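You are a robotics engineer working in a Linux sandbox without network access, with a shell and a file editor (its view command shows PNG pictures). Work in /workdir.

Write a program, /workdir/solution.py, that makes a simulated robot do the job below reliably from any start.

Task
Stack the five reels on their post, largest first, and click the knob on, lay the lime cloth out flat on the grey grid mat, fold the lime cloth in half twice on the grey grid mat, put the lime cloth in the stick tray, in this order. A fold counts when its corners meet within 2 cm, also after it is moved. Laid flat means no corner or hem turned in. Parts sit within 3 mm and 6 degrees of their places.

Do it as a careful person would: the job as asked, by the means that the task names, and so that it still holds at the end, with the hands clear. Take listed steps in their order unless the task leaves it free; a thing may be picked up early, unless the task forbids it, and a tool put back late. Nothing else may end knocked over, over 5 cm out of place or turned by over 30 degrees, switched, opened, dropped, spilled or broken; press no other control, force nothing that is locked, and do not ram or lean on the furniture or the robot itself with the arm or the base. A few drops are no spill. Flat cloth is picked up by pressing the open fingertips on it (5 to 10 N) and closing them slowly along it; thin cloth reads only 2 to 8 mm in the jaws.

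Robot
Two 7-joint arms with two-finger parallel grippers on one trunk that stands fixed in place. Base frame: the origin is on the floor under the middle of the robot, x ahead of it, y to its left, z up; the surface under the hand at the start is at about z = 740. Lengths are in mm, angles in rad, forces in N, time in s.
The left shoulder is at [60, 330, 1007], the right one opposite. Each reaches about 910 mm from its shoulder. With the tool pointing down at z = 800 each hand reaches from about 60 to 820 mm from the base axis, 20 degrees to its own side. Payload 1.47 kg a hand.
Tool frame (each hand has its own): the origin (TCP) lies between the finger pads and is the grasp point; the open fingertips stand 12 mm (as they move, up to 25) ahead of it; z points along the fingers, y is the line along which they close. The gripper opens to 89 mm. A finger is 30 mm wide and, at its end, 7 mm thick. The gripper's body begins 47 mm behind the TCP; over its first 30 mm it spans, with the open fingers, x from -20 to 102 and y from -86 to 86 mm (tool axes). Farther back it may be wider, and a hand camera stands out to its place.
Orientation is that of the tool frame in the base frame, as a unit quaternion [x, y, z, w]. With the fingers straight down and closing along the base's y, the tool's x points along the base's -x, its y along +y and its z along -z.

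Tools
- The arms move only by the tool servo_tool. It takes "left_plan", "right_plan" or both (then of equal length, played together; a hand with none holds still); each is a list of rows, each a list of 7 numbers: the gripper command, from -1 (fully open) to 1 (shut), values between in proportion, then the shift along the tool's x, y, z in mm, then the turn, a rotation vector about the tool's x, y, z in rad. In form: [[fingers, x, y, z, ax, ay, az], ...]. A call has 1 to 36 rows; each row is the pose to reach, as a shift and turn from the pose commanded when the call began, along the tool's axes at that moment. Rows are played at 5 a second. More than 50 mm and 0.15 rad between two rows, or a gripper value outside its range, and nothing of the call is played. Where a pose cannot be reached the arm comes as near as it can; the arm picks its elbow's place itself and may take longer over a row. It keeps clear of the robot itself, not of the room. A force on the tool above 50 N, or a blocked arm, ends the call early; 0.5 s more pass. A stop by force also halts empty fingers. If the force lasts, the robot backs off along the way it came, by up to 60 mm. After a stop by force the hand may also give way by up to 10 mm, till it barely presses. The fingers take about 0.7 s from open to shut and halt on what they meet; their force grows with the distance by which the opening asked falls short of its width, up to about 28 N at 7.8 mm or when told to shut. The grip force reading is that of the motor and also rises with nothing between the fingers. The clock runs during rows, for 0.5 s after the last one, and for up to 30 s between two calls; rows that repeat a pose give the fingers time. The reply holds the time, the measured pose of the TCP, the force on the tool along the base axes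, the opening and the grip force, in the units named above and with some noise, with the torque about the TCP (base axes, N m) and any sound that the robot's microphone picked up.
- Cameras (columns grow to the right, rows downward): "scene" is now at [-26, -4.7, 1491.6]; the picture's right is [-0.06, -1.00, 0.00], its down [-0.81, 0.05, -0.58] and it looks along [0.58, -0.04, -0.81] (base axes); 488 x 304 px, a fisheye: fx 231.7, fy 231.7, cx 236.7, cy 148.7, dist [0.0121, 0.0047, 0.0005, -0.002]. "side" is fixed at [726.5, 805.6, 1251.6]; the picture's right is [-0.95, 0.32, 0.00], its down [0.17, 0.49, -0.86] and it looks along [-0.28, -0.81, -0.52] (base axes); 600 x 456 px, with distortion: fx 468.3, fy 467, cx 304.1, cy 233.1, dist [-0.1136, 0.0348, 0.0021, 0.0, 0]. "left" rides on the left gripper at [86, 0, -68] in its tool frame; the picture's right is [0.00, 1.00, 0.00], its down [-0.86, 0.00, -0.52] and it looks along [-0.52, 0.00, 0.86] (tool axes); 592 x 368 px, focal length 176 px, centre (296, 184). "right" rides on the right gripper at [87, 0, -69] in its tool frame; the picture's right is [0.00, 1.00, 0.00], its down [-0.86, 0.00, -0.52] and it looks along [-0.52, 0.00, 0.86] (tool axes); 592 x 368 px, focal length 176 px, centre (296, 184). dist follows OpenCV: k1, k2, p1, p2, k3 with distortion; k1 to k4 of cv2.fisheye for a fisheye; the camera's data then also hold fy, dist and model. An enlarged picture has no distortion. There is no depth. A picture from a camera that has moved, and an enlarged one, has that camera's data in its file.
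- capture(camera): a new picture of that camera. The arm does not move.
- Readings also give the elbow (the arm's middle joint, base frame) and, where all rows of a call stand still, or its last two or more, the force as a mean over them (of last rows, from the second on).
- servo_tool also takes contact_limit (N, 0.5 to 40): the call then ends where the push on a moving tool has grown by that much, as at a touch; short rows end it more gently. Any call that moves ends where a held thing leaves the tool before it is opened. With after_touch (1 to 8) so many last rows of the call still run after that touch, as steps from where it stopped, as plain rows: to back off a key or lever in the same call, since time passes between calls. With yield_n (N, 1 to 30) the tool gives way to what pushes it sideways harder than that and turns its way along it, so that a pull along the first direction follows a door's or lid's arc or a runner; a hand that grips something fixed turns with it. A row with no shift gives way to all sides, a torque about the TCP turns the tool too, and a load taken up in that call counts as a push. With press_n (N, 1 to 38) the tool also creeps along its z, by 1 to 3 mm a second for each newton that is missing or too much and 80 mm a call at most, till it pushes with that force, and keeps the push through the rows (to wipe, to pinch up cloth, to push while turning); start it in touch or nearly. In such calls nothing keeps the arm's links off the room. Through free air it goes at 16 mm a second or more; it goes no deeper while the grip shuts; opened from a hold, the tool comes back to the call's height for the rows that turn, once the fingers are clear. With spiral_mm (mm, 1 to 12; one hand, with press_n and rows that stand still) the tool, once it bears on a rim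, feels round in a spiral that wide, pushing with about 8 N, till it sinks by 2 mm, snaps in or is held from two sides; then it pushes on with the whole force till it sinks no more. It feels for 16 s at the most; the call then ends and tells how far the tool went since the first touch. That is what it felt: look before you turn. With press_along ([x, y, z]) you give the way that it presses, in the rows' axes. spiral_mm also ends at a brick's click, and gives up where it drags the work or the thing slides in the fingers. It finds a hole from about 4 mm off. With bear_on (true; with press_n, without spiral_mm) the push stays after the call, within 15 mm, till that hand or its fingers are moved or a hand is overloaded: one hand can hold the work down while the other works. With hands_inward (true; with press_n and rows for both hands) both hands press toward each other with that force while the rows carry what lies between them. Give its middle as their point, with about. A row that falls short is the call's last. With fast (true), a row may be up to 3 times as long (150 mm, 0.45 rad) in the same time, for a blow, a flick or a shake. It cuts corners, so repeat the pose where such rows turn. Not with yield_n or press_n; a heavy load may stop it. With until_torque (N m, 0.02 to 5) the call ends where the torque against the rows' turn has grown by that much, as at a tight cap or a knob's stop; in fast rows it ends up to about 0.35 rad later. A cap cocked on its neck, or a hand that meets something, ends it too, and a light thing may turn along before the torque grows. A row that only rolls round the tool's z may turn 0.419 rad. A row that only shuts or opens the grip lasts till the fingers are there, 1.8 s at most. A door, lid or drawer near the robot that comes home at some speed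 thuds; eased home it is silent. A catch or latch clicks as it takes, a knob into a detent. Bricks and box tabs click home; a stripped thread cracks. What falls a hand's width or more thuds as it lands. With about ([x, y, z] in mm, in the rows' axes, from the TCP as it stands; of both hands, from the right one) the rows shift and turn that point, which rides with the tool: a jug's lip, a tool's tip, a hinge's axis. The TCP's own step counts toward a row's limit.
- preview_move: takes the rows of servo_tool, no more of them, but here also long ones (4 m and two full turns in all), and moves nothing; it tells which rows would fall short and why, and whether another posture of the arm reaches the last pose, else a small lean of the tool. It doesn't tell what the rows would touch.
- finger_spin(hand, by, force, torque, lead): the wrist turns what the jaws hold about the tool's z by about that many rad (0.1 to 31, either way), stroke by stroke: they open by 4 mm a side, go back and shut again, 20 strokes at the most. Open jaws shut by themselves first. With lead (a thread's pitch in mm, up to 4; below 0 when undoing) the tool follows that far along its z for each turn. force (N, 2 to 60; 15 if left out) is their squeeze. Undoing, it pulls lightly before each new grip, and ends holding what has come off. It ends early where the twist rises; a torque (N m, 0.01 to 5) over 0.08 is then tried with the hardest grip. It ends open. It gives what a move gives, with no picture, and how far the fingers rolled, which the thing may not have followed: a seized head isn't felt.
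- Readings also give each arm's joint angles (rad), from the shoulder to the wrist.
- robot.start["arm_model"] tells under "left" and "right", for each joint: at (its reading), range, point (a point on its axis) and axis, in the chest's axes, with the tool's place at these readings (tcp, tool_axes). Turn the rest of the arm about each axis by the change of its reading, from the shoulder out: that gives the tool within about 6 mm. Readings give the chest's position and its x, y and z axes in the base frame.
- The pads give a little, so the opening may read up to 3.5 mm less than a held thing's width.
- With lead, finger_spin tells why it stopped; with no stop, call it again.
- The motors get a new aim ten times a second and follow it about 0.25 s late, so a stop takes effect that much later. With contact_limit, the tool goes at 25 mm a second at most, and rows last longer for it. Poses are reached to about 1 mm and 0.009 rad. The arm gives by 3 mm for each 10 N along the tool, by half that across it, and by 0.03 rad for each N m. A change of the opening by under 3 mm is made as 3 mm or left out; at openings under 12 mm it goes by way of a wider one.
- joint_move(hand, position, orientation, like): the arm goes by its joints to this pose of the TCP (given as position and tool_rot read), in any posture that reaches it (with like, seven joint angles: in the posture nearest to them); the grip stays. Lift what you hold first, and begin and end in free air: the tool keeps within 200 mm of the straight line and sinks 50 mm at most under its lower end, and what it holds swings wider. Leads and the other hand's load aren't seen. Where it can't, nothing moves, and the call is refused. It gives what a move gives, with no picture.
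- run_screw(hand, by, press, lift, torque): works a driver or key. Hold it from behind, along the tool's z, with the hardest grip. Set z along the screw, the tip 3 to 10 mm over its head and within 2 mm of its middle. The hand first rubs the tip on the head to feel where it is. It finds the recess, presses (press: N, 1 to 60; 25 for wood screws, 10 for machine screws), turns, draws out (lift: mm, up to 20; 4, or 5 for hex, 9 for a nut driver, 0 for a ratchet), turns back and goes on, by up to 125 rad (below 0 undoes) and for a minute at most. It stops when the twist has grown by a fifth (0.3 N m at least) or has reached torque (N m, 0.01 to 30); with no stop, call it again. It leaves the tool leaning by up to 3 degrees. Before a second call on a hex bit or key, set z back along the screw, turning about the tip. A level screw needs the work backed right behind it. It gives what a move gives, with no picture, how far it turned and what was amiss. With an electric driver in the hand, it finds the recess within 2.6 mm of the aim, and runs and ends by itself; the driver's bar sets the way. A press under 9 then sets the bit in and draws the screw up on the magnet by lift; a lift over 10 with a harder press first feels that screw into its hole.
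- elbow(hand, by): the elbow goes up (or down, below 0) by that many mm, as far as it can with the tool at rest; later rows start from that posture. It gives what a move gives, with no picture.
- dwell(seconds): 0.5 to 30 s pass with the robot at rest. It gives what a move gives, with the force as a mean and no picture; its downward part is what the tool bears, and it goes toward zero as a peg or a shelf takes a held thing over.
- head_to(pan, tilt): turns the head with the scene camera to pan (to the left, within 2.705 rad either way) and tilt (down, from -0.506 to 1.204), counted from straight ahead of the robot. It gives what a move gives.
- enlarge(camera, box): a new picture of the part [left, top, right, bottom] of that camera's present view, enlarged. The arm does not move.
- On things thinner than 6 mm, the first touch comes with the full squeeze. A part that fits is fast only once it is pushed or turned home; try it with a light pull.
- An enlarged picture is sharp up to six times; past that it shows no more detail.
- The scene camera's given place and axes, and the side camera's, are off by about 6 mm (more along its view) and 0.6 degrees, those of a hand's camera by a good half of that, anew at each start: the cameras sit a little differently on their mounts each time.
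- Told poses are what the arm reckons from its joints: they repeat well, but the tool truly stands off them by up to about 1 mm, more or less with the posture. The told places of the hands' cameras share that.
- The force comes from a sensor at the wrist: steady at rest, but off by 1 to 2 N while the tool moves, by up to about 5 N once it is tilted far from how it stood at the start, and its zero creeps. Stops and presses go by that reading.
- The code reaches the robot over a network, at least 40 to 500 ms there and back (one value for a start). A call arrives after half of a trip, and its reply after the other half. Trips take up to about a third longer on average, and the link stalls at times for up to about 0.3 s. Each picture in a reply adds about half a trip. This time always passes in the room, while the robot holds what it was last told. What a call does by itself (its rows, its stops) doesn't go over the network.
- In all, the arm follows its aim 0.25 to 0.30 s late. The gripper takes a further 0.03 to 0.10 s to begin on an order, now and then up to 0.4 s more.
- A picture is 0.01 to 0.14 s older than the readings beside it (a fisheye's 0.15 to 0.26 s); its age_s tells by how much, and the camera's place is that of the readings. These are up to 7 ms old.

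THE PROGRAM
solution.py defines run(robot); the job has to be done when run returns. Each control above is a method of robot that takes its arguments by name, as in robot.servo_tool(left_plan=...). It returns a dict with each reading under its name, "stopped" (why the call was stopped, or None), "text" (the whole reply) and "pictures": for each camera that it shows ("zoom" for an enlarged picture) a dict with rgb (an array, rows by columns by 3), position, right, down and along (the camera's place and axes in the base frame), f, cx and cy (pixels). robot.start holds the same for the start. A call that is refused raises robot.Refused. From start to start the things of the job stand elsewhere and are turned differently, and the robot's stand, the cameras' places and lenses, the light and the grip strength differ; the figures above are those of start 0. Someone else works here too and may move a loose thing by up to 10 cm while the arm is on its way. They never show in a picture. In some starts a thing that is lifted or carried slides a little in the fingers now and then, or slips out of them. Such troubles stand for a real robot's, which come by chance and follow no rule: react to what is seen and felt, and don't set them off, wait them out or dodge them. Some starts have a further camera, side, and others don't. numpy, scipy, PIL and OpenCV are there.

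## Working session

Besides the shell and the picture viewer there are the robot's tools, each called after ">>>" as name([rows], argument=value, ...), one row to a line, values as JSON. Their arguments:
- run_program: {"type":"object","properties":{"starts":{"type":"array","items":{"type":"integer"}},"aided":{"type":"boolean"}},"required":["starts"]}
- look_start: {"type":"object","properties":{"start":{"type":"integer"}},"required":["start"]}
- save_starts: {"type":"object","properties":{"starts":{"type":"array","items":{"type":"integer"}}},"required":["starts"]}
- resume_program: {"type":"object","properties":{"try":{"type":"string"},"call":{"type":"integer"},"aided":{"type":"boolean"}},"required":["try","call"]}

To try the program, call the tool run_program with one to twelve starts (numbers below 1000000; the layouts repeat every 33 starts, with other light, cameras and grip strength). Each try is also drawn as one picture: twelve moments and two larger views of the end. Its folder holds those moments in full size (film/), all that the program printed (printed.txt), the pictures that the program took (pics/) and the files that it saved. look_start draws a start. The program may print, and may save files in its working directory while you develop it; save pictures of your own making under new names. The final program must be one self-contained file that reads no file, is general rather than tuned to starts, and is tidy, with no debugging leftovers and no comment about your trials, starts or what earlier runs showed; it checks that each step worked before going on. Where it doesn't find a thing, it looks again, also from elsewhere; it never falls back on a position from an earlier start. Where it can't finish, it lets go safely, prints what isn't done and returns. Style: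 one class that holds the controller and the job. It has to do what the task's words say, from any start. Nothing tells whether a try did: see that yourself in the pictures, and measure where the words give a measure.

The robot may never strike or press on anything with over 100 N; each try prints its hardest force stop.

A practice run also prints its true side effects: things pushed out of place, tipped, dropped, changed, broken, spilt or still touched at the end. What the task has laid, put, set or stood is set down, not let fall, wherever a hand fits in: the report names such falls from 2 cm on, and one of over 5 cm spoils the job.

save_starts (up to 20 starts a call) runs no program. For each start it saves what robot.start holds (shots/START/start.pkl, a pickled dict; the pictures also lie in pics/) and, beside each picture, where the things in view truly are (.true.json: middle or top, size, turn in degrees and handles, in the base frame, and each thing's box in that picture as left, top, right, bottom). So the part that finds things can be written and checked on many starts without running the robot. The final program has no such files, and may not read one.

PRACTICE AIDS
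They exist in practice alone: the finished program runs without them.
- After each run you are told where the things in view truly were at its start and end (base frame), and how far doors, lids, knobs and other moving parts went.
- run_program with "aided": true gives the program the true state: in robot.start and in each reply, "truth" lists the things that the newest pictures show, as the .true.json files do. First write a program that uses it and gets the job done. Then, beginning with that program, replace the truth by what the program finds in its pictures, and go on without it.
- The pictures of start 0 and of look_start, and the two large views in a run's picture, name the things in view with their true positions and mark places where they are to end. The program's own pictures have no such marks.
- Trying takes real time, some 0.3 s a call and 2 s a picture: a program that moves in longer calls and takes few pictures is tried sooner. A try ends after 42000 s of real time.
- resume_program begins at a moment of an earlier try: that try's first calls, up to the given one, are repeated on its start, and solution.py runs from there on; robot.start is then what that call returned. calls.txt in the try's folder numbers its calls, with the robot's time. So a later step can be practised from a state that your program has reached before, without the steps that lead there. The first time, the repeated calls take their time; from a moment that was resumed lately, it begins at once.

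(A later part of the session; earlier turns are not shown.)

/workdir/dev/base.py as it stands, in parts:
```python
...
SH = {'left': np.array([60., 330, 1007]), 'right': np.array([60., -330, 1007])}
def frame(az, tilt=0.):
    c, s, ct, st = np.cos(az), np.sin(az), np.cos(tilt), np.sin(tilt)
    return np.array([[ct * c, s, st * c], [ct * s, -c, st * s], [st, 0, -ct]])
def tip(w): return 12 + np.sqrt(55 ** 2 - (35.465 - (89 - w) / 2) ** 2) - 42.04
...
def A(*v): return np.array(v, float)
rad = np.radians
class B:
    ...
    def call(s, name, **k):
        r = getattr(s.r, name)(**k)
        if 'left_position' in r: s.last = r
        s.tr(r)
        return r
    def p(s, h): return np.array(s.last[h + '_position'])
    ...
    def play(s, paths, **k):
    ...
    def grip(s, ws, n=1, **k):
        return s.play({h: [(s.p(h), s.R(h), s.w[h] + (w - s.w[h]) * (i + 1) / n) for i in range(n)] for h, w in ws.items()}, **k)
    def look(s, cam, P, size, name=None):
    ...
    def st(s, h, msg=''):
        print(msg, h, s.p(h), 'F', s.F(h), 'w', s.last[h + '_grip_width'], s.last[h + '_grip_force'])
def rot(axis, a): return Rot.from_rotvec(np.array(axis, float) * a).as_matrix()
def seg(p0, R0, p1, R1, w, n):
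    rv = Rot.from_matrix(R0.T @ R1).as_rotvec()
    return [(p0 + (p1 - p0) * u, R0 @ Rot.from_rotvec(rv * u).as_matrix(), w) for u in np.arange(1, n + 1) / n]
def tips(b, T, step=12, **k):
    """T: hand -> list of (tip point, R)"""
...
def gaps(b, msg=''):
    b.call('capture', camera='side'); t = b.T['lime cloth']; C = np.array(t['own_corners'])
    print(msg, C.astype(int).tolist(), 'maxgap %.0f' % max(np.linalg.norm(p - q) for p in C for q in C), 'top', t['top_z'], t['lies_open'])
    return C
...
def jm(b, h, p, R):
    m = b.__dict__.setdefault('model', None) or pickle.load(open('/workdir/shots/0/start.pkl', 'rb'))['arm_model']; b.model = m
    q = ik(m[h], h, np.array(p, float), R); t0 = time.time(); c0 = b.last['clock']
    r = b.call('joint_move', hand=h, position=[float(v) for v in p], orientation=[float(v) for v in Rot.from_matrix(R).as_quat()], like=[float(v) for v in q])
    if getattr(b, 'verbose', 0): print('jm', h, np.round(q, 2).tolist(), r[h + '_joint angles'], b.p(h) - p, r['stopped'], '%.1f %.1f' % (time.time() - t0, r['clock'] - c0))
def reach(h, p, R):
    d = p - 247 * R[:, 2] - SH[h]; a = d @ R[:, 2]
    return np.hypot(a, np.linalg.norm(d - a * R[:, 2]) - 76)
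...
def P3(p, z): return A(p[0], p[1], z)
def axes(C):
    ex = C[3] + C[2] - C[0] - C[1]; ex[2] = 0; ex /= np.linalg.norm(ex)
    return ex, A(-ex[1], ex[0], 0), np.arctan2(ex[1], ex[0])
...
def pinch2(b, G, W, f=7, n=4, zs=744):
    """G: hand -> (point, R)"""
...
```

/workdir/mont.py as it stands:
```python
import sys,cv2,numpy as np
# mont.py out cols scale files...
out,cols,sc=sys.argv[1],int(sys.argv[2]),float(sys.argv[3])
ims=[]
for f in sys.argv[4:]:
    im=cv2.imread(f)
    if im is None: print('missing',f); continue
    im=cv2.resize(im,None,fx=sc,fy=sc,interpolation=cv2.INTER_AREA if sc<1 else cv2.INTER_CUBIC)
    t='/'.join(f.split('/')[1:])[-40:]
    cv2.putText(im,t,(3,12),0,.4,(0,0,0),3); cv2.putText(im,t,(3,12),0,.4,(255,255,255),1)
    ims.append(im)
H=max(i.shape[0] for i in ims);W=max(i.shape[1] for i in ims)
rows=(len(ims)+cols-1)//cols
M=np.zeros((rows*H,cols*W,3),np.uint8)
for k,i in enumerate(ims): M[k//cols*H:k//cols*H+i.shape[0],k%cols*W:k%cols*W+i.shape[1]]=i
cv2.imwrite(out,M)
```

>>> run_program(starts=[2,9], aided=true)

```text
start 2: the program ran to its end; ended at 49 s after 27 calls; force stops 0; side effects: none; picture: runs/027_start2/film.png
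truly, at the start (base frame, mm): ribbon post middle [384.0, -170.0, 794.0], turned -32.0 degrees; purple satin reel middle [307.0, -349.0, 748.0], turned 108.0 degrees; orange satin reel middle [490.0, 60.0, 748.0], turned -114.0 degrees; red satin reel middle [589.0, -554.0, 748.0], turned -48.0 degrees; teal satin reel middle [443.0, 199.0, 748.0], turned 90.0 degrees; pink satin reel middle [457.0, -470.0, 748.0], turned -68.0 degrees; post knob middle [522.0, -535.0, 750.0], turned -54.0 degrees; lime cloth middle [649.0, -202.0, 742.0], its own corners [[432.0, -159.0, 743.0], [601.0, -410.0, 741.0], [856.0, -245.0, 741.0], [687.0, 5.0, 744.0]], 100% lying open; grey grid mat top [635.0, -205.0, 742.0], turned 90.0 degrees; stick tray top [724.0, 145.0, 744.0], turned -87.0 degrees; stick tray middle [724.0, 145.0, 752.0], turned -87.0 degrees; red tape gun middle [466.0, 444.0, 769.0], turned 10.0 degrees; shipping label middle [702.0, 425.0, 815.0], turned -90.0 degrees
truly, at the end (base frame, mm): ribbon post middle [384.0, -170.0, 794.0], turned -32.0 degrees; purple satin reel middle [307.0, -349.0, 748.0], turned 108.0 degrees; orange satin reel middle [490.0, 60.0, 748.0], turned -114.0 degrees; red satin reel middle [589.0, -554.0, 748.0], turned -48.0 degrees; teal satin reel middle [443.0, 199.0, 748.0], turned 90.0 degrees; pink satin reel middle [457.0, -470.0, 748.0], turned -68.0 degrees; post knob middle [522.0, -535.0, 750.0], turned -54.0 degrees; lime cloth middle [534.0, -195.0, 743.0], its own corners [[446.0, -45.0, 744.0], [472.0, -347.0, 743.0], [475.0, -348.0, 743.0], [458.0, -48.0, 743.0]], 54% lying open; grey grid mat top [635.0, -205.0, 742.0], turned 90.0 degrees; stick tray top [724.0, 145.0, 744.0], turned -87.0 degrees; red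 tape gun middle [466.0, 444.0, 769.0], turned 10.0 degrees; shipping label middle [702.0, 425.0, 815.0], turned -90.0 degrees; brown shipping carton right bottom flap middle [412.0, 635.0, 745.0], turned to -0.0 degrees (shut 90.0, open 0.0); label feeder middle [728.0, 425.0, 777.0], turned -90.0 degrees; brown shipping carton back bottom flap middle [408.0, 670.0, 752.0], turned to 0.0 degrees (shut 90.0, open 0.0); brown shipping carton back wall middle [502.0, 670.0, 752.0], turned to 178.0 degrees (shut 90.0, open 0.0)
truly, parts that move: brown shipping carton right bottom flap turns from 90 (shut) to 0 (open) degrees: -0 at the start, -0 to -0 on the way, -0 at the end; brown shipping carton back bottom flap turns from 90 (shut) to 0 (open) degrees: 0 at the start, 0 to 0 on the way, 0 at the end; brown shipping carton back wall turns from 90 (shut) to 0 (open) degrees: 178 at the start, 178 to 178 on the way, 178 at the end
 [[432, -159, 743], [601, -410, 741], [856, -245, 741], [687, 5, 744]] maxgap 433 top 744.0 1.0
press right [ 644.8 -202.1  755.6] F [-1.4 -0.5  4.5] w 88.8 0.1
drag right [ 610.6 -184.7  755.4] F [ 0.6 -0.8  4.3] w 89.3 0.0
squared [[449, -46, 743], [475, -345, 743], [773, -325, 743], [748, -26, 745]] maxgap 428 top 745.0 1.0
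[ 610. -185.  742.] [ 611.2 -185.5  743.5] 3.83318404298029
pitch 4
press right [ 624.2 -310.9  767.8] F [-1.1  0.2  7.7] w 40.0 1.1
press left [601.8 -63.3 768. ] F [-0.8  0.5  6.4] w 40.0 0.9
shut right [ 624.1 -311.6  768.2] F [-1.5 -0.5  6.1] w 1.9 28.0
shut left [603.  -63.5 768.7] F [1.1 0.1 6.7] w 1.9 28.2
fold1 [[446, -45, 744], [472, -347, 743], [475, -348, 743], [458, -48, 743]] maxgap 304 top 755.0 0.54
115.40393710136414

start 9: the program ran to its end; ended at 53 s after 27 calls; force stops 0; side effects: none; picture: runs/027_start9/film.png
truly, at the start (base frame, mm): ribbon post middle [397.0, 255.0, 794.0], turned -34.0 degrees; purple satin reel middle [553.0, -371.0, 748.0], turned 69.0 degrees; orange satin reel middle [419.0, 4.0, 748.0], turned 179.0 degrees; red satin reel middle [310.0, -262.0, 748.0], turned -68.0 degrees; teal satin reel middle [595.0, 181.0, 748.0], turned -41.0 degrees; pink satin reel middle [894.0, -367.0, 748.0], turned 137.0 degrees; post knob middle [711.0, -328.0, 750.0], turned -4.0 degrees; lime cloth middle [724.0, -100.0, 742.0], its own corners [[547.0, 34.0, 743.0], [590.0, -266.0, 743.0], [891.0, -228.0, 741.0], [848.0, 71.0, 745.0]], 100% lying open; grey grid mat top [685.0, -105.0, 742.0], turned 90.0 degrees; stick tray top [765.0, 238.0, 744.0], turned -95.0 degrees; stick tray middle [765.0, 238.0, 752.0], turned -95.0 degrees; yellow painting t-shirt middle [640.0, -719.0, 765.0], its own corners (two of the hem, then the upper outer ends) [[630.0, -742.0, 741.0], [624.0, -719.0, 793.0], [590.0, -803.0, 741.0], [600.0, -623.0, 741.0]], the middle of its top edge [767.0, -780.0, 747.0], 21% lying open; red tape gun middle [516.0, 544.0, 769.0], turned 10.0 degrees; shipping label middle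 [752.0, 525.0, 815.0], turned -90.0 degrees
truly, at the end (base frame, mm): ribbon post middle [397.0, 255.0, 794.0], turned -34.0 degrees; purple satin reel middle [553.0, -371.0, 748.0], turned 69.0 degrees; orange satin reel middle [419.0, 4.0, 748.0], turned 179.0 degrees; red satin reel middle [310.0, -262.0, 748.0], turned -68.0 degrees; teal satin reel middle [595.0, 181.0, 748.0], turned -41.0 degrees; pink satin reel middle [894.0, -367.0, 748.0], turned 137.0 degrees; post knob middle [711.0, -328.0, 750.0], turned -4.0 degrees; lime cloth middle [585.0, -89.0, 743.0], its own corners [[505.0, 65.0, 743.0], [514.0, -238.0, 743.0], [516.0, -239.0, 743.0], [517.0, 63.0, 743.0]], 53% lying open; grey grid mat top [685.0, -105.0, 742.0], turned 90.0 degrees; stick tray top [765.0, 238.0, 744.0], turned -95.0 degrees; red tape gun middle [516.0, 544.0, 769.0], turned 10.0 degrees; shipping label middle [752.0, 525.0, 815.0], turned -90.0 degrees
 [[547, 34, 743], [590, -266, 743], [891, -228, 741], [848, 71, 745]] maxgap 432 top 745.0 1.0
press right [719.7 -98.  755.4] F [-0.7 -0.7  3.9] w 88.9 0.2
drag right [661.5 -84.7 755.4] F [ 1.4 -0.4  4.6] w 89.2 0.1
squared [[507, 66, 743], [516, -236, 743], [817, -233, 743], [811, 66, 745]] maxgap 431 top 745.0 1.0
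[660. -85. 742.] [662.8 -84.2 743.5] 0.2841089747828936
pitch 4
press right [ 666.9 -209.7  767.1] F [-1.5 -0.2  7.3] w 40.9 1.3
press left [660.5  39.  767.9] F [-0.9  0.7  6.4] w 40.2 0.9
shut right [ 667.4 -209.6  768. ] F [ 0.4 -0.3  6.4] w 2.1 23.9
shut left [661.3  37.9 768.6] F [-0.6  0.9  7.3] w 3.8 3.9
off left [ -9.   -2.3 -31.3]
off right [ -5.7  -0.2 -22.1]
fold1 [[505, 65, 743], [514, -238, 743], [516, -239, 743], [517, 63, 743]] maxgap 304 top 756.0 0.53
141.61340236663818
```

```bash
cd /workdir; python3 mont.py pics/m.png 3 1 runs/02[78]_start*/v0*.png
```

```text
(no output)
```

View /workdir/pics/m.png

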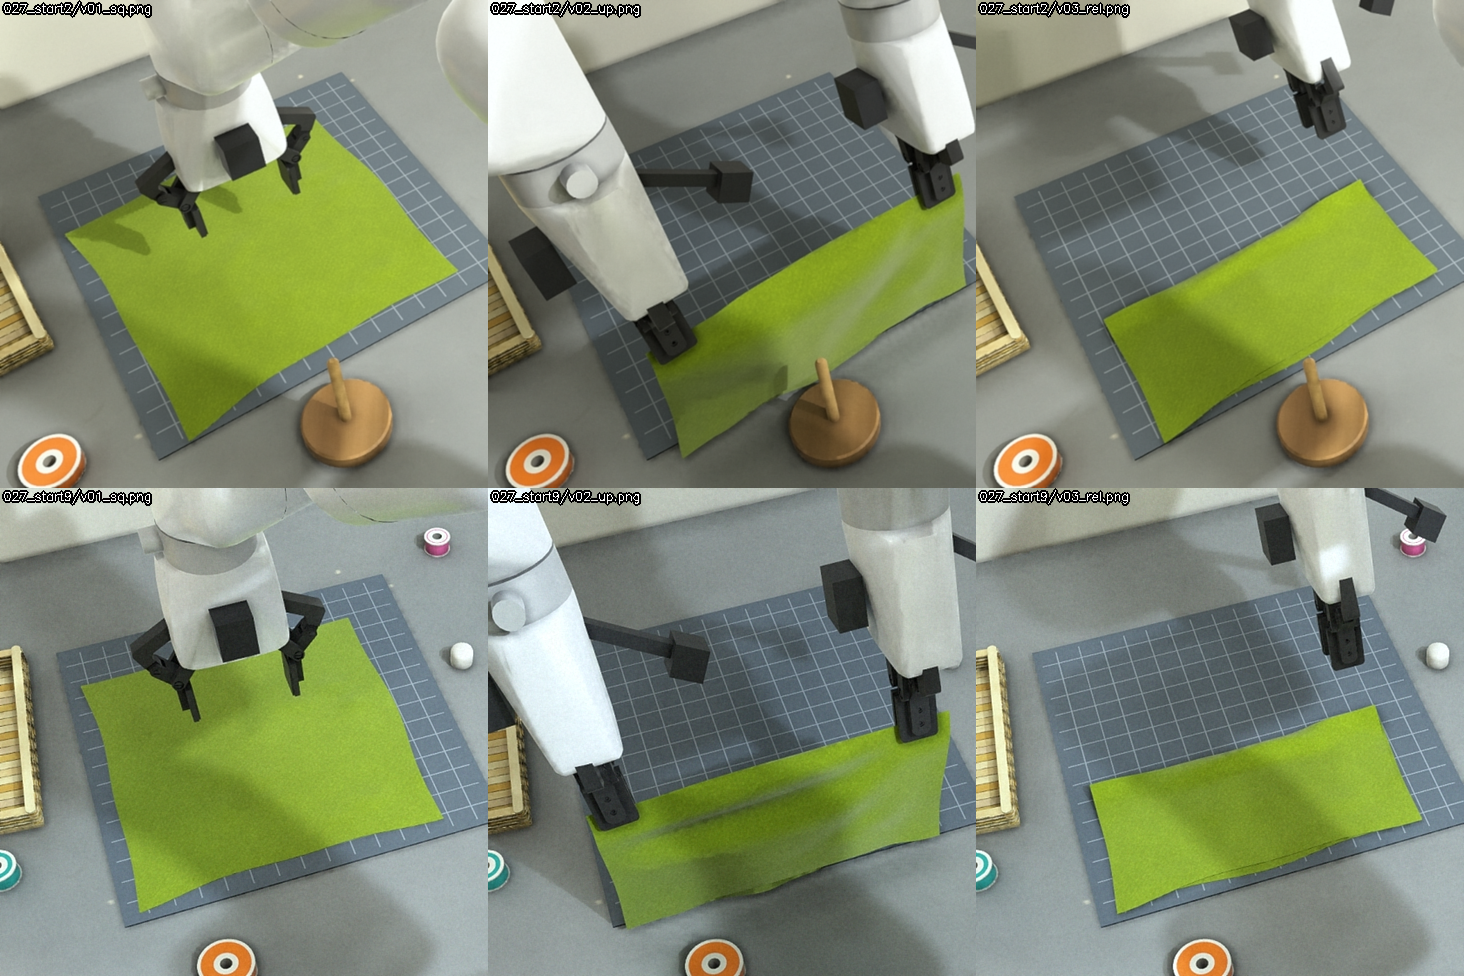

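```bash
cd /workdir
cat > dev/e17.py <<'EOF'
def run(robot):
    b = B(robot); t0 = time.time()
    C = gaps(b)
    ey = (C[0] + C[3] - C[1] - C[2]); ey[2] = 0; ey /= np.linalg.norm(ey); ex = A(ey[1], -ey[0], 0)
    a = np.arctan2(ex[1], ex[0]); h = 'right'
    hem = (C[2] + C[3]) / 2 - ex * 6
    R = frame(a, rad(PITCH))
    M = hem + ex * (15 - OVER) + ey * OFF
    jm(b, h, P3(M, 830), R)
    b.grip({h: W}, 1)
    b.look(h, hem, 100, 'hem')
    pinch2(b, {h: (M, R)}, W, f=FORCE, n=N)
    b.look(h, b.p(h) - [0, 0, 20], 140, 'shut')
    P = b.p(h) + b.R(h)[:, 2] * tip(0)
    H = 150 - W / 2
    d = ey; n = np.cross(Z, d)
    def way(*pts): tips(b, {h: [(P + d * s + ex * x + Z * z, rot(n, rad(t)) @ rot(ey, rad(-u)) @ R) for s, x, z, t, u in pts]})
    way((0, 0, 60, 0, 0), (0, 0, H + UP, 0, TILT))
    b.st(h, 'up')
    b.look('side', P + ex * 60 + Z * 70, 350, 'up'); gaps(b, 'up')
    way((-70, 0, H + UP, 15, TILT), (-50, 0, H, 20, TILT), (-10, 0, H - 40, 25, TILT / 2))
    b.look('side', P + ex * 60 + Z * 50, 350, 'mid'); gaps(b, 'mid')
    way((35, 0, 35, 30, 0), (80, 0, 14, 30, 0))
    b.grip({h: 24}, 1)
    tips(b, {h: [(b.p(h) + b.R(h)[:, 2] * (tip(24) - 140), b.R(h))]}, step=25)
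    gaps(b, 'rel')
    b.look('side', P + ex * 60, 300, 'rel')
    b.look('scene', P + ex * 60, 300, 'rel')
    print(time.time() - t0)
EOF
(cat dev/base.py; echo "PITCH,OVER,OFF,W,FORCE,N,TILT,UP=8,2,0,50,8,6,15,25"; cat dev/e17.py) > solution.py
```

```text
(no output)
```

>>> resume_program(try="027_start9", call=27, aided=true)

```text
start 9: the program ran to its end; ended at 89 s after 29 calls; force stops 0; side effects: none; picture: runs/028_start9/film.png
truly, at the start (base frame, mm): ribbon post middle [397.0, 255.0, 794.0], turned -34.0 degrees; purple satin reel middle [553.0, -371.0, 748.0], turned 69.0 degrees; orange satin reel middle [419.0, 4.0, 748.0], turned 179.0 degrees; red satin reel middle [310.0, -262.0, 748.0], turned -68.0 degrees; teal satin reel middle [595.0, 181.0, 748.0], turned -41.0 degrees; pink satin reel middle [894.0, -367.0, 748.0], turned 137.0 degrees; post knob middle [711.0, -328.0, 750.0], turned -4.0 degrees; lime cloth middle [724.0, -100.0, 742.0], its own corners [[547.0, 34.0, 743.0], [590.0, -266.0, 743.0], [891.0, -228.0, 741.0], [848.0, 71.0, 745.0]], 100% lying open; grey grid mat top [685.0, -105.0, 742.0], turned 90.0 degrees; stick tray top [765.0, 238.0, 744.0], turned -95.0 degrees; stick tray middle [765.0, 238.0, 752.0], turned -95.0 degrees; yellow painting t-shirt middle [640.0, -719.0, 765.0], its own corners (two of the hem, then the upper outer ends) [[630.0, -742.0, 741.0], [624.0, -719.0, 793.0], [590.0, -803.0, 741.0], [600.0, -623.0, 741.0]], the middle of its top edge [767.0, -780.0, 747.0], 21% lying open; red tape gun middle [516.0, 544.0, 769.0], turned 10.0 degrees; shipping label middle [752.0, 525.0, 815.0], turned -90.0 degrees
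truly, at the end (base frame, mm): ribbon post middle [397.0, 255.0, 794.0], turned -34.0 degrees; purple satin reel middle [553.0, -371.0, 748.0], turned 69.0 degrees; orange satin reel middle [419.0, 4.0, 748.0], turned 179.0 degrees; red satin reel middle [310.0, -262.0, 748.0], turned -68.0 degrees; teal satin reel middle [595.0, 181.0, 748.0], turned -41.0 degrees; pink satin reel middle [894.0, -367.0, 748.0], turned 137.0 degrees; post knob middle [711.0, -328.0, 750.0], turned -4.0 degrees; lime cloth middle [561.0, -77.0, 751.0], its own corners [[485.0, -96.0, 742.0], [475.0, -130.0, 742.0], [475.0, -132.0, 741.0], [488.0, -133.0, 741.0]], 26% lying open; grey grid mat top [685.0, -105.0, 742.0], turned 90.0 degrees; stick tray top [765.0, 238.0, 744.0], turned -95.0 degrees; stick tray middle [765.0, 238.0, 752.0], turned -95.0 degrees; red tape gun middle [516.0, 544.0, 769.0], turned 10.0 degrees; shipping label middle [752.0, 525.0, 815.0], turned -90.0 degrees
 [[505, 65, 743], [514, -238, 743], [516, -239, 743], [517, 63, 743]] maxgap 304 top 756.0 0.53
press right [522.3 -86.8 767.8] F [-1.7 -0.4  8.1] w 50.4 0.9
shut right [523.4 -86.8 770.1] F [ 0.1 -1.4  7.8] w 5.6 5.4
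up right [516.4 -87.7 913. ] F [ 0.1 -0.1  0. ] w 5.2 3.8
up [[504, -57, 759], [518, -98, 760], [516, -88, 753], [504, -74, 757]] maxgap 43 top 907.0 0.14
mid [[513, -114, 743], [531, -192, 743], [517, -189, 743], [515, -175, 743]] maxgap 80 top 844.0 0.18
rel [[485, -96, 742], [475, -130, 742], [475, -132, 741], [488, -133, 741]] maxgap 37 top 768.0 0.26
125.09389209747314
```

```bash
cd /workdir; python3 mont.py pics/m.png 3 .8 runs/028_start*/v0*.png
```

```text
(no output)
```

View /workdir/pics/m.png

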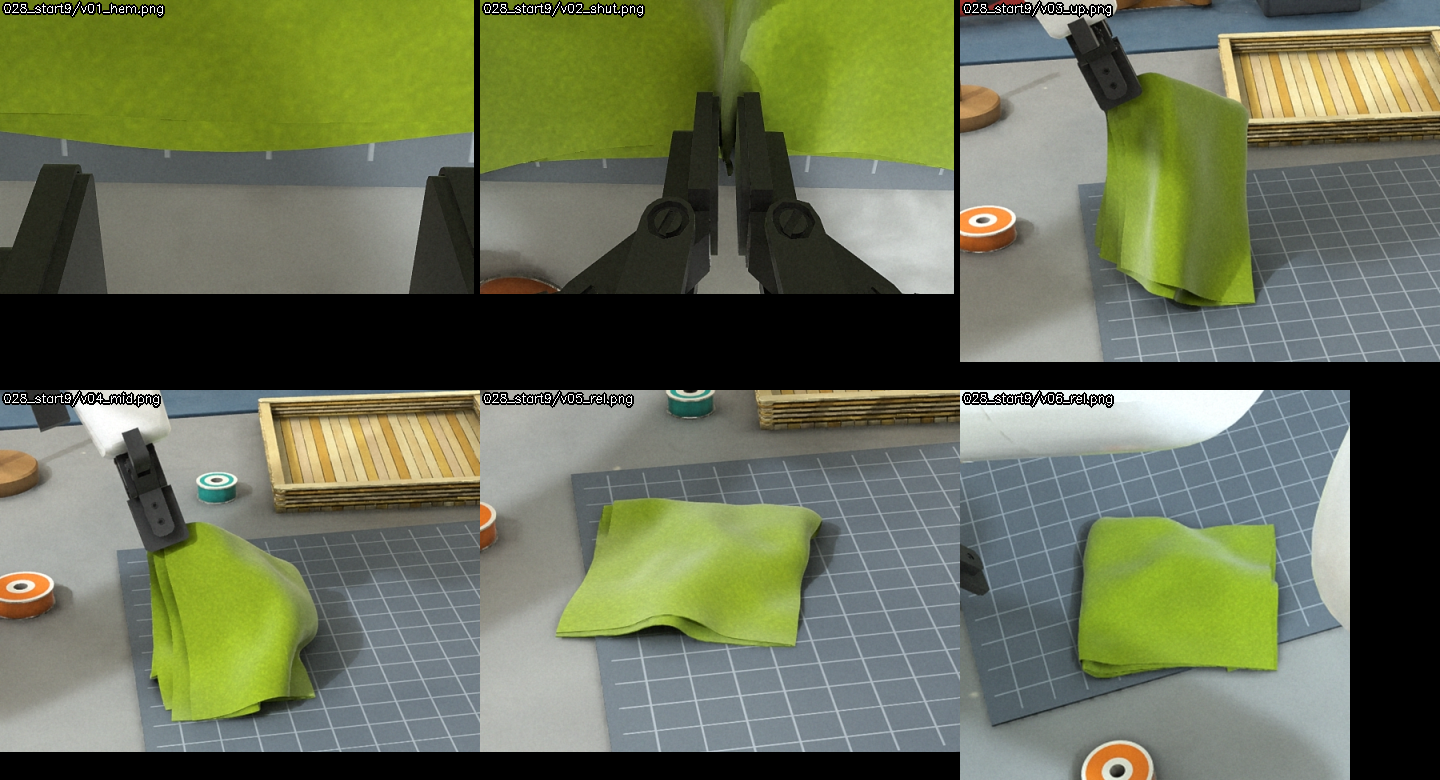

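```bash
cd /workdir
cat > dev/e17.py <<'EOF'
def run(robot):
    b = B(robot); t0 = time.time()
    C = gaps(b)
    ey = (C[0] + C[3] - C[1] - C[2]); ey[2] = 0; ey /= np.linalg.norm(ey); ex = A(ey[1], -ey[0], 0)
    a = np.arctan2(ex[1], ex[0]); h = 'right'
    hem = (C[2] + C[3]) / 2 - ex * 6
    R = frame(a, rad(PITCH))
    M = hem + ex * (15 - OVER) + ey * OFF
    pinch2(b, {h: (M, R)}, W, f=FORCE, n=N)
    P = b.p(h) + b.R(h)[:, 2] * tip(0)
    d = ey; n = np.cross(Z, d)
    def way(*pts): tips(b, {h: [(P + d * s + ex * x + Z * z, rot(Z, rad(y)) @ rot(n, rad(t)) @ rot(ey, rad(-u)) @ R) for s, x, z, t, u, y in pts]}, step=STEP)
    way((0, 0, 60, 0, 0, 0), (0, 10, 150, 0, TILT, 0), (-30, 30, 185, 0, TILT, 0), (-130, 80, 185, 15, TILT, YAW))
    b.st(h, 'up')
    b.look('side', P + ex * 120 + Z * 90 - ey * 130, 350, 'up'); gaps(b, 'up')
    way((-100, 80, 150, 20, TILT, YAW), (-30, 80, 115, 25, TILT, YAW))
    b.look('side', P + ex * 120 + Z * 60 - ey * 60, 350, 'mid'); gaps(b, 'mid')
    way((30, 80, 75, 30, TILT / 2, YAW), (80, 80, 38, 30, 0, YAW), (125, 80, 14, 30, 0, YAW))
    b.grip({h: 24}, 1)
    tips(b, {h: [(b.p(h) + b.R(h)[:, 2] * (tip(24) - 70) - ey * 20 + Z * 20, b.R(h))]}, step=25)
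    jm(b, h, A(450, -330, 980), frame(0))
    gaps(b, 'rel')
    b.look('scene', P + ex * 130 + ey * 50, 300, 'rel')
    print(time.time() - t0)
EOF
(cat dev/base.py; echo "PITCH,OVER,OFF,W,FORCE,N,TILT,YAW,STEP=8,2,0,50,8,6,20,-20,14"; cat dev/e17.py) > solution.py
```

```text
(no output)
```

>>> resume_program(try="027_start9", call=27, aided=true)

```text
start 9: the program ran to its end; ended at 88 s after 22 calls; force stops 0; side effects: none; picture: runs/029_start9/film.png
truly, at the start (base frame, mm): ribbon post middle [397.0, 255.0, 794.0], turned -34.0 degrees; purple satin reel middle [553.0, -371.0, 748.0], turned 69.0 degrees; orange satin reel middle [419.0, 4.0, 748.0], turned 179.0 degrees; red satin reel middle [310.0, -262.0, 748.0], turned -68.0 degrees; teal satin reel middle [595.0, 181.0, 748.0], turned -41.0 degrees; pink satin reel middle [894.0, -367.0, 748.0], turned 137.0 degrees; post knob middle [711.0, -328.0, 750.0], turned -4.0 degrees; lime cloth middle [724.0, -100.0, 742.0], its own corners [[547.0, 34.0, 743.0], [590.0, -266.0, 743.0], [891.0, -228.0, 741.0], [848.0, 71.0, 745.0]], 100% lying open; grey grid mat top [685.0, -105.0, 742.0], turned 90.0 degrees; stick tray top [765.0, 238.0, 744.0], turned -95.0 degrees; stick tray middle [765.0, 238.0, 752.0], turned -95.0 degrees; yellow painting t-shirt middle [640.0, -719.0, 765.0], its own corners (two of the hem, then the upper outer ends) [[630.0, -742.0, 741.0], [624.0, -719.0, 793.0], [590.0, -803.0, 741.0], [600.0, -623.0, 741.0]], the middle of its top edge [767.0, -780.0, 747.0], 21% lying open; red tape gun middle [516.0, 544.0, 769.0], turned 10.0 degrees; shipping label middle [752.0, 525.0, 815.0], turned -90.0 degrees
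truly, at the end (base frame, mm): ribbon post middle [397.0, 255.0, 794.0], turned -34.0 degrees; purple satin reel middle [553.0, -371.0, 748.0], turned 69.0 degrees; orange satin reel middle [419.0, 4.0, 748.0], turned 179.0 degrees; red satin reel middle [310.0, -262.0, 748.0], turned -68.0 degrees; teal satin reel middle [595.0, 181.0, 748.0], turned -41.0 degrees; pink satin reel middle [894.0, -367.0, 748.0], turned 137.0 degrees; post knob middle [711.0, -328.0, 750.0], turned -4.0 degrees; lime cloth middle [629.0, -120.0, 753.0], its own corners [[585.0, -128.0, 743.0], [594.0, -131.0, 743.0], [501.0, -256.0, 743.0], [710.0, -64.0, 743.0]], 38% lying open; grey grid mat top [685.0, -105.0, 742.0], turned 90.0 degrees; stick tray top [765.0, 238.0, 744.0], turned -95.0 degrees; red tape gun middle [516.0, 544.0, 769.0], turned 10.0 degrees; shipping label middle [752.0, 525.0, 815.0], turned -90.0 degrees
 [[505, 65, 743], [514, -238, 743], [516, -239, 743], [517, 63, 743]] maxgap 304 top 756.0 0.53
press right [522.9 -87.2 767.3] F [-1.6 -1.2  8.7] w 50.8 1.2
shut right [523.2 -87.1 769.9] F [-1.   0.1  7.8] w 4.5 2.6
up right [ 598.7 -207.3  945.9] F [0.3 0.  0. ] w 2.1 23.6
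up [[605, -249, 796], [615, -237, 801], [501, -255, 743], [710, -65, 743]] maxgap 282 top 947.0 0.26
mid [[592, -174, 749], [611, -162, 743], [501, -255, 743], [710, -64, 743]] maxgap 283 top 881.0 0.3
off right [ -1.9 -45.9  23.5]
off right [ -3.8 -16.2 -71.1]
rel [[585, -128, 743], [594, -131, 743], [501, -256, 743], [710, -64, 743]] maxgap 284 top 788.0 0.38
110.30976915359497
```

>>> resume_program(try="027_start2", call=27, aided=true)

```text
start 2: the program ran to its end; ended at 85 s after 22 calls; force stops 0; side effects: none; picture: runs/030_start2/film.png
truly, at the start (base frame, mm): ribbon post middle [384.0, -170.0, 794.0], turned -32.0 degrees; purple satin reel middle [307.0, -349.0, 748.0], turned 108.0 degrees; orange satin reel middle [490.0, 60.0, 748.0], turned -114.0 degrees; red satin reel middle [589.0, -554.0, 748.0], turned -48.0 degrees; teal satin reel middle [443.0, 199.0, 748.0], turned 90.0 degrees; pink satin reel middle [457.0, -470.0, 748.0], turned -68.0 degrees; post knob middle [522.0, -535.0, 750.0], turned -54.0 degrees; lime cloth middle [649.0, -202.0, 742.0], its own corners [[432.0, -159.0, 743.0], [601.0, -410.0, 741.0], [856.0, -245.0, 741.0], [687.0, 5.0, 744.0]], 100% lying open; grey grid mat top [635.0, -205.0, 742.0], turned 90.0 degrees; stick tray top [724.0, 145.0, 744.0], turned -87.0 degrees; stick tray middle [724.0, 145.0, 752.0], turned -87.0 degrees; red tape gun middle [466.0, 444.0, 769.0], turned 10.0 degrees; shipping label middle [702.0, 425.0, 815.0], turned -90.0 degrees
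truly, at the end (base frame, mm): ribbon post middle [384.0, -170.0, 794.0], turned -32.0 degrees; purple satin reel middle [307.0, -349.0, 748.0], turned 108.0 degrees; orange satin reel middle [490.0, 60.0, 748.0], turned -114.0 degrees; red satin reel middle [589.0, -554.0, 748.0], turned -48.0 degrees; teal satin reel middle [443.0, 199.0, 748.0], turned 90.0 degrees; pink satin reel middle [457.0, -470.0, 748.0], turned -68.0 degrees; post knob middle [522.0, -535.0, 750.0], turned -54.0 degrees; lime cloth middle [567.0, -147.0, 756.0], its own corners [[548.0, -172.0, 749.0], [484.0, -181.0, 749.0], [505.0, -194.0, 743.0], [518.0, -192.0, 743.0]], 24% lying open; grey grid mat top [635.0, -205.0, 742.0], turned 90.0 degrees; stick tray top [724.0, 145.0, 744.0], turned -87.0 degrees; red tape gun middle [466.0, 444.0, 769.0], turned 10.0 degrees; shipping label middle [702.0, 425.0, 815.0], turned -90.0 degrees; brown shipping carton right bottom flap middle [412.0, 635.0, 745.0], turned to -0.0 degrees (shut 90.0, open 0.0); label feeder middle [728.0, 425.0, 777.0], turned -90.0 degrees; brown shipping carton back bottom flap middle [408.0, 670.0, 752.0], turned to 0.0 degrees (shut 90.0, open 0.0); brown shipping carton back wall middle [502.0, 670.0, 752.0], turned to 178.0 degrees (shut 90.0, open 0.0)
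truly, parts that move: brown shipping carton right bottom flap turns from 90 (shut) to 0 (open) degrees: -0 at the start, -0 to -0 on the way, -0 at the end; brown shipping carton back bottom flap turns from 90 (shut) to 0 (open) degrees: 0 at the start, 0 to 0 on the way, 0 at the end; brown shipping carton back wall turns from 90 (shut) to 0 (open) degrees: 178 at the start, 178 to 178 on the way, 178 at the end
 [[446, -45, 744], [472, -347, 743], [475, -348, 743], [458, -48, 743]] maxgap 304 top 755.0 0.54
press right [ 471.9 -197.7  767.7] F [-1.7 -0.5  7.9] w 50.9 1.0
shut right [ 473.1 -197.1  769.8] F [ 0.  -0.5  8.4] w 4.8 6.6
up right [ 555.7 -314.2  946.5] F [ 0.1  0.3 -0.4] w 4.5 5.9
up [[560, -298, 792], [553, -363, 807], [554, -334, 790], [551, -318, 793]] maxgap 67 top 945.0 0.11
mid [[567, -236, 743], [538, -278, 753], [561, -269, 742], [563, -256, 742]] maxgap 52 top 879.0 0.16
rel [[548, -172, 749], [484, -181, 749], [505, -194, 743], [518, -192, 743]] maxgap 65 top 776.0 0.24
139.32493138313293
```

```bash
cd /workdir; python3 mont.py pics/m.png 3 .8 runs/029_start*/v0*.png runs/030_start*/v0*.png
```

```text
(no output)
```

View /workdir/pics/m.png

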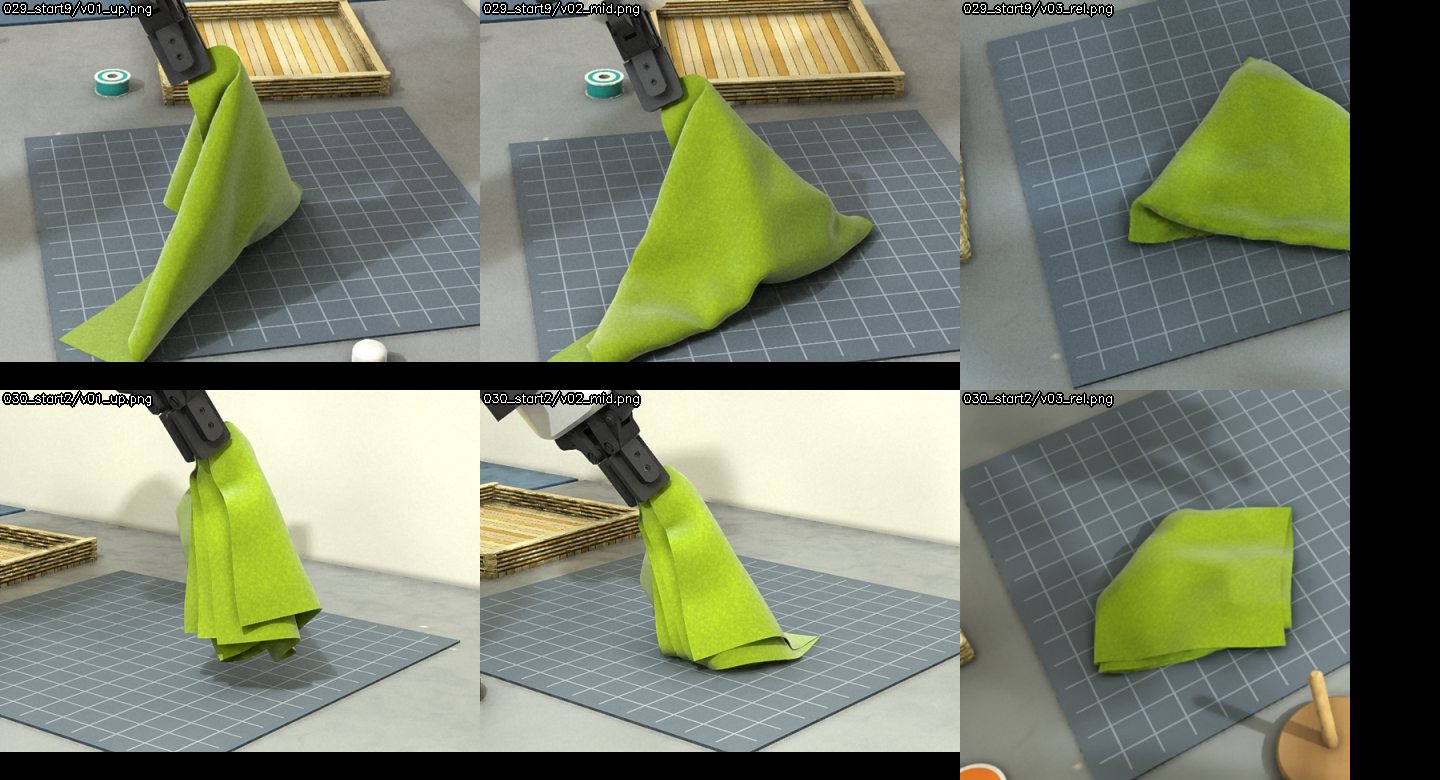

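```bash
cd /workdir
sed -n 27,40p runs/029_start9/calls.txt | cut -c1-100
cat > dev/e18.py <<'EOF'
def run(robot):
    b = B(robot); h = 'right'; b.w[h] = 0
    b.st(h, 'start')
    for i in range(2): b.call('dwell', seconds=1); b.st(h, 'dwell')
    b.grip({h: 0}, 1); b.st(h, 'again')
    p, R = b.p(h), b.R(h)
    b.play({h: [(p + Z * 3, R, 0)] * 2}); b.st(h, 'lift3')
    b.look(h, b.p(h) - [0, 0, 10], 70, 'a')
    b.grip({h: 1}, 1); b.st(h, '1mm')
    b.grip({h: 0}, 1); b.st(h, '0')
    b.grip({h: 3.2}, 1); b.st(h, '3.2mm')
    b.grip({h: 0}, 1); b.st(h, '0')
    b.call('dwell', seconds=1); b.st(h, 'dwell')
    b.look(h, b.p(h) - [0, 0, 10], 70, 'b')
    b.look('side', b.p(h) - [0, 0, 10], 90, 'c')
    print(b.last['text'][:600])
EOF
(cat dev/base.py; cat dev/e18.py) > solution.py
```

```text
27 52.8 s enlarge
28 53.1 s capture
29 55.4 s joint_move
30 56.6 s servo_tool
31 57.7 s servo_tool
32 59.2 s servo_tool
33 66.5 s servo_tool
34 67.8 s dwell
35 73.4 s servo_tool
36 73.5 s capture
37 73.8 s enlarge
38 74.2 s capture
39 77.0 s servo_tool
40 77.2 s capture
```

>>> resume_program(try="029_start9", call=34, aided=true)

```text
start 9: the program ran to its end; ended at 87 s after 15 calls; force stops 0; side effects: rc cloth is still touched; picture: runs/031_start9/film.png
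truly, at the start (base frame, mm): ribbon post middle [397.0, 255.0, 794.0], turned -34.0 degrees; purple satin reel middle [553.0, -371.0, 748.0], turned 69.0 degrees; orange satin reel middle [419.0, 4.0, 748.0], turned 179.0 degrees; red satin reel middle [310.0, -262.0, 748.0], turned -68.0 degrees; teal satin reel middle [595.0, 181.0, 748.0], turned -41.0 degrees; pink satin reel middle [894.0, -367.0, 748.0], turned 137.0 degrees; post knob middle [711.0, -328.0, 750.0], turned -4.0 degrees; lime cloth middle [724.0, -100.0, 742.0], its own corners [[547.0, 34.0, 743.0], [590.0, -266.0, 743.0], [891.0, -228.0, 741.0], [848.0, 71.0, 745.0]], 100% lying open; grey grid mat top [685.0, -105.0, 742.0], turned 90.0 degrees; stick tray top [765.0, 238.0, 744.0], turned -95.0 degrees; stick tray middle [765.0, 238.0, 752.0], turned -95.0 degrees; yellow painting t-shirt middle [640.0, -719.0, 765.0], its own corners (two of the hem, then the upper outer ends) [[630.0, -742.0, 741.0], [624.0, -719.0, 793.0], [590.0, -803.0, 741.0], [600.0, -623.0, 741.0]], the middle of its top edge [767.0, -780.0, 747.0], 21% lying open; red tape gun middle [516.0, 544.0, 769.0], turned 10.0 degrees; shipping label middle [752.0, 525.0, 815.0], turned -90.0 degrees
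truly, at the end (base frame, mm): ribbon post middle [397.0, 255.0, 794.0], turned -34.0 degrees; purple satin reel middle [553.0, -371.0, 748.0], turned 69.0 degrees; orange satin reel middle [419.0, 4.0, 748.0], turned 179.0 degrees; red satin reel middle [310.0, -262.0, 748.0], turned -68.0 degrees; teal satin reel middle [595.0, 181.0, 748.0], turned -41.0 degrees; pink satin reel middle [894.0, -367.0, 748.0], turned 137.0 degrees; post knob middle [711.0, -328.0, 750.0], turned -4.0 degrees; lime cloth middle [577.0, -88.0, 744.0], its own corners [[486.0, 43.0, 742.0], [497.0, -215.0, 743.0], [501.0, -222.0, 743.0], [503.0, 52.0, 743.0]], 49% lying open; grey grid mat top [685.0, -105.0, 742.0], turned 90.0 degrees; stick tray top [765.0, 238.0, 744.0], turned -95.0 degrees; red tape gun middle [516.0, 544.0, 769.0], turned 10.0 degrees; stick tray middle [765.0, 238.0, 752.0], turned -95.0 degrees; shipping label middle [752.0, 525.0, 815.0], turned -90.0 degrees
start right [523.2 -86.9 770. ] F [-1.   0.1  7.8] w 4.5 3.1
dwell right [523.2 -86.9 770. ] F [-0.8  0.   8. ] w 4.5 3.0
dwell right [523.2 -86.9 770. ] F [-1.  -0.1  7.9] w 4.5 2.9
again right [523.2 -86.9 770. ] F [-1.1  0.1  7.7] w 4.5 2.6
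lift3 right [522.9 -86.8 770. ] F [-0.1  0.3  4.2] w 2.1 23.9
1mm right [522.9 -86.8 770. ] F [0.1 0.5 4.2] w 2.1 24.3
0 right [522.9 -86.8 770. ] F [0.  0.3 4.2] w 2.1 24.1
3.2mm right [523.1 -86.7 770.1] F [-0.1 -0.1  1.6] w 2.4 5.4
0 right [523.  -86.8 770.2] F [ 0.2 -0.1  0.5] w 2.4 5.9
dwell right [523.  -86.8 770.2] F [ 0.2 -0.1  0.5] w 2.4 6.2
clock: 85.5
left_position: [400.1, 330.0, 1000.1]
left_tool_rot: [1.0, 0.0, -0.001, 0.0]
left_ft_force: [-0.1, 0.2, 0.3]
left_mean force: [-0.14, 0.24, 0.35]
left_torque: [-0.03, -0.02, 0.0]
left_grip_width: 24.1
left_grip_force: 0.0
left_joint angles: [0.03, -0.463, -0.024, 2.386, -0.012, 1.22, 0.01]
left_elbow: [-23.9, 334.0, 1293.0]
right_position: [523.0, -86.8, 770.2]
right_tool_rot: [0.997, 0.004, 0.072, -0.003]
right_ft_force: [0.2, -0.1, 0.5]
right_mean force: [0.17, -0.04, 0.52]
right_torque: [0.0, 0.01, 0.0]
right_grip_width: 2.4
right_grip_force: 6.2
right_joint angles: [0.494, 0.42
```

```bash
cd /workdir && python3 mont.py pics/m.png 3 .8 runs/031_start*/v0*.png
```

```text
(no output)
```

View /workdir/pics/m.png

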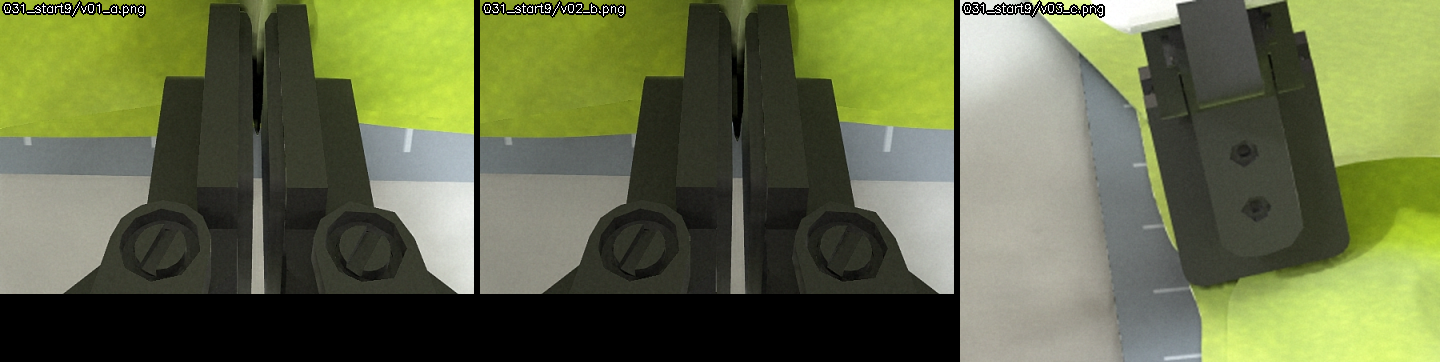

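```bash
cd /workdir
cat >> dev/base.py <<'EOF'
def slide(b, h, c, a, stops, f=4, zs=747):
    jm(b, h, P3(c, 820), frame(a)); b.grip({h: 89}, 1)
    tips(b, {h: [(P3(c, zs), frame(a))]}, step=30)
    b.grip({h: 89}, 4, press_n=f)
    for g, ag in stops:
        p, R = b.p(h), b.R(h)
        n = int(max(np.linalg.norm((g - p)[:2]) / 12, Rot.from_matrix(R.T @ frame(ag)).magnitude() / .08)) + 2
        b.play({h: seg(p, R, P3(g, p[2]), frame(ag), 89, n)}, press_n=f)
    tips(b, {h: [(P3(g, 820), frame(ag))]}, step=30)
def lay(b, ex, ey, xh, H, lean):
    P = {h: b.p(h) + b.R(h)[:, 2] * tip(0) for h in SH}; R = {h: b.R(h) for h in SH}
    s0 = xh - (P['left'][0] + P['right'][0]) / 2
    def way(*pts): tips(b, {h: [(P[h] + ex * s + Z * z, rot(ey, rad(t)) @ R[h]) for s, z, t in pts] for h in SH})
    way((0, 60, 0), (-20, H + 20, 10), (s0 - 25, H + 20, 15))
    for h in SH: b.st(h, 'up')
    b.look('side', (b.p('left') + b.p('right')) / 2 - Z * 90, 380, 'up'); gaps(b, 'up')
    way((s0 + 5, H - 15, 15), (s0 + 50, H - 60, 15), (s0 + H - 30, 30, lean), (s0 + H, 12, lean))
    b.grip({h: 24 for h in SH}, 1)
    tips(b, {h: [(b.p(h) + b.R(h)[:, 2] * tip(24) + Z * 70 - ex * 10, R[h])] for h in SH}, step=25)
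    jm(b, 'left', A(400, 330, 1000), frame(0))
def start_no(b):
    p = b.T['ribbon post']['centre']
    for s in range(33):
        import json
        for cam in ('scene', 'side', 'left', 'right'):
            try: T = json.load(open(f'/workdir/shots/{s}/pics/000_{cam}.true.json'))['things']
            except OSError: continue
            if any(t['name'] == 'ribbon post' and np.linalg.norm(np.subtract(t['centre'], p)) < 2 for t in T): return s
EOF
cat > dev/e19.py <<'EOF'
def run(robot):
    b = B(robot); t0 = time.time()
    C = gaps(b); ex, ey, a = axes(C); mat = A(*b.T['grey grid mat_top']['top'])
    BL, BR, PITCH, OVER, W2 = PAR[start_no(b)]; print(BL, BR, PITCH, OVER, W2)
    jm(b, 'left', A(400, 330, 1000), frame(0))
    slide(b, 'right', C.mean(0), a, [(mat + A(-25, 20, 0), 0)])
    C = gaps(b, 'squared'); ex, ey, a = axes(C)
    P = {'left': (C[0] + C[3]) / 2 - ey * 28 + ex * BL, 'right': (C[1] + C[2]) / 2 + ey * 24 + ex * BR}
    xh = mat[0] - 186 + 25
    lean = rot(ey, rad(15))
    for pitch in range(0, 40, 2):
        Rl = frame(a - np.pi / 2, rad(pitch))
        if reach('left', A(xh + 130, P['left'][1], 757) - (lean @ Rl)[:, 2] * 24, lean @ Rl) < 636: break
    R = {'left': Rl, 'right': frame(a - np.pi / 2)}
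    pinch2(b, {h: (P[h], R[h]) for h in ('right', 'left')}, 40)
    lay(b, ex, ey, xh, 130, 15)
    C = gaps(b, 'fold1')
    ey = (C[0] + C[3] - C[1] - C[2]); ey[2] = 0; ey /= np.linalg.norm(ey); ex = A(ey[1], -ey[0], 0); a = np.arctan2(ex[1], ex[0])
    print('top longer by', (C[3] - C[0]) @ ex, (C[2] - C[1]) @ ex)
    goal = A(mat[0] - 25, min(mat[1] + 95, -20), 0)
    slide(b, 'right', C.mean(0) + ex * 72, a, [(mat, a), (mat, -np.pi / 2), (goal, -np.pi / 2)], zs=749)
    C = gaps(b, 'turned')
    ex = (C[0] + C[3] - C[1] - C[2]); ex[2] = 0; ex /= np.linalg.norm(ex); ey = A(-ex[1], ex[0], 0); a = np.arctan2(ex[1], ex[0])
    hem = (C[2] + C[3]) / 2 + ey * 6
    R = {'left': frame(a + np.pi / 2, rad(-PITCH)), 'right': frame(a - np.pi / 2, rad(-6))}
    P = {'left': hem - ey * (15 - OVER), 'right': C.mean(0) - ey * 130}
    jm(b, 'right', P3(P['right'], 850), R['right'])
    jm(b, 'left', P3(P['left'], 830), R['left']); b.grip({'left': 60}, 1)
    b.look('left', hem, 100, 'hem')
    pinch2(b, {h: (P[h], R[h]) for h in ('right', 'left')}, W2, f=8, n=6)
    b.look('left', b.p('left') - Z * 15, 100, 'shut'); gaps(b, 'shut')
    lay(b, ex, ey, xh, 151 - W2 / 2, 15)
    jm(b, 'right', A(400, -330, 1000), frame(0))
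    C = gaps(b, 'fold2')
    b.look('scene', C.mean(0) + A(75, -75, 0), 300, 'rel')
    print(time.time() - t0)
EOF
(cat dev/base.py; echo "PAR={9:(-3,0,10,2,50),2:(-6,-3,10,-2,50),0:(-5,-2,6,2,44),4:(-8,-5,14,-2,50)}"; cat dev/e19.py) > solution.py
```

```text
(no output)
```

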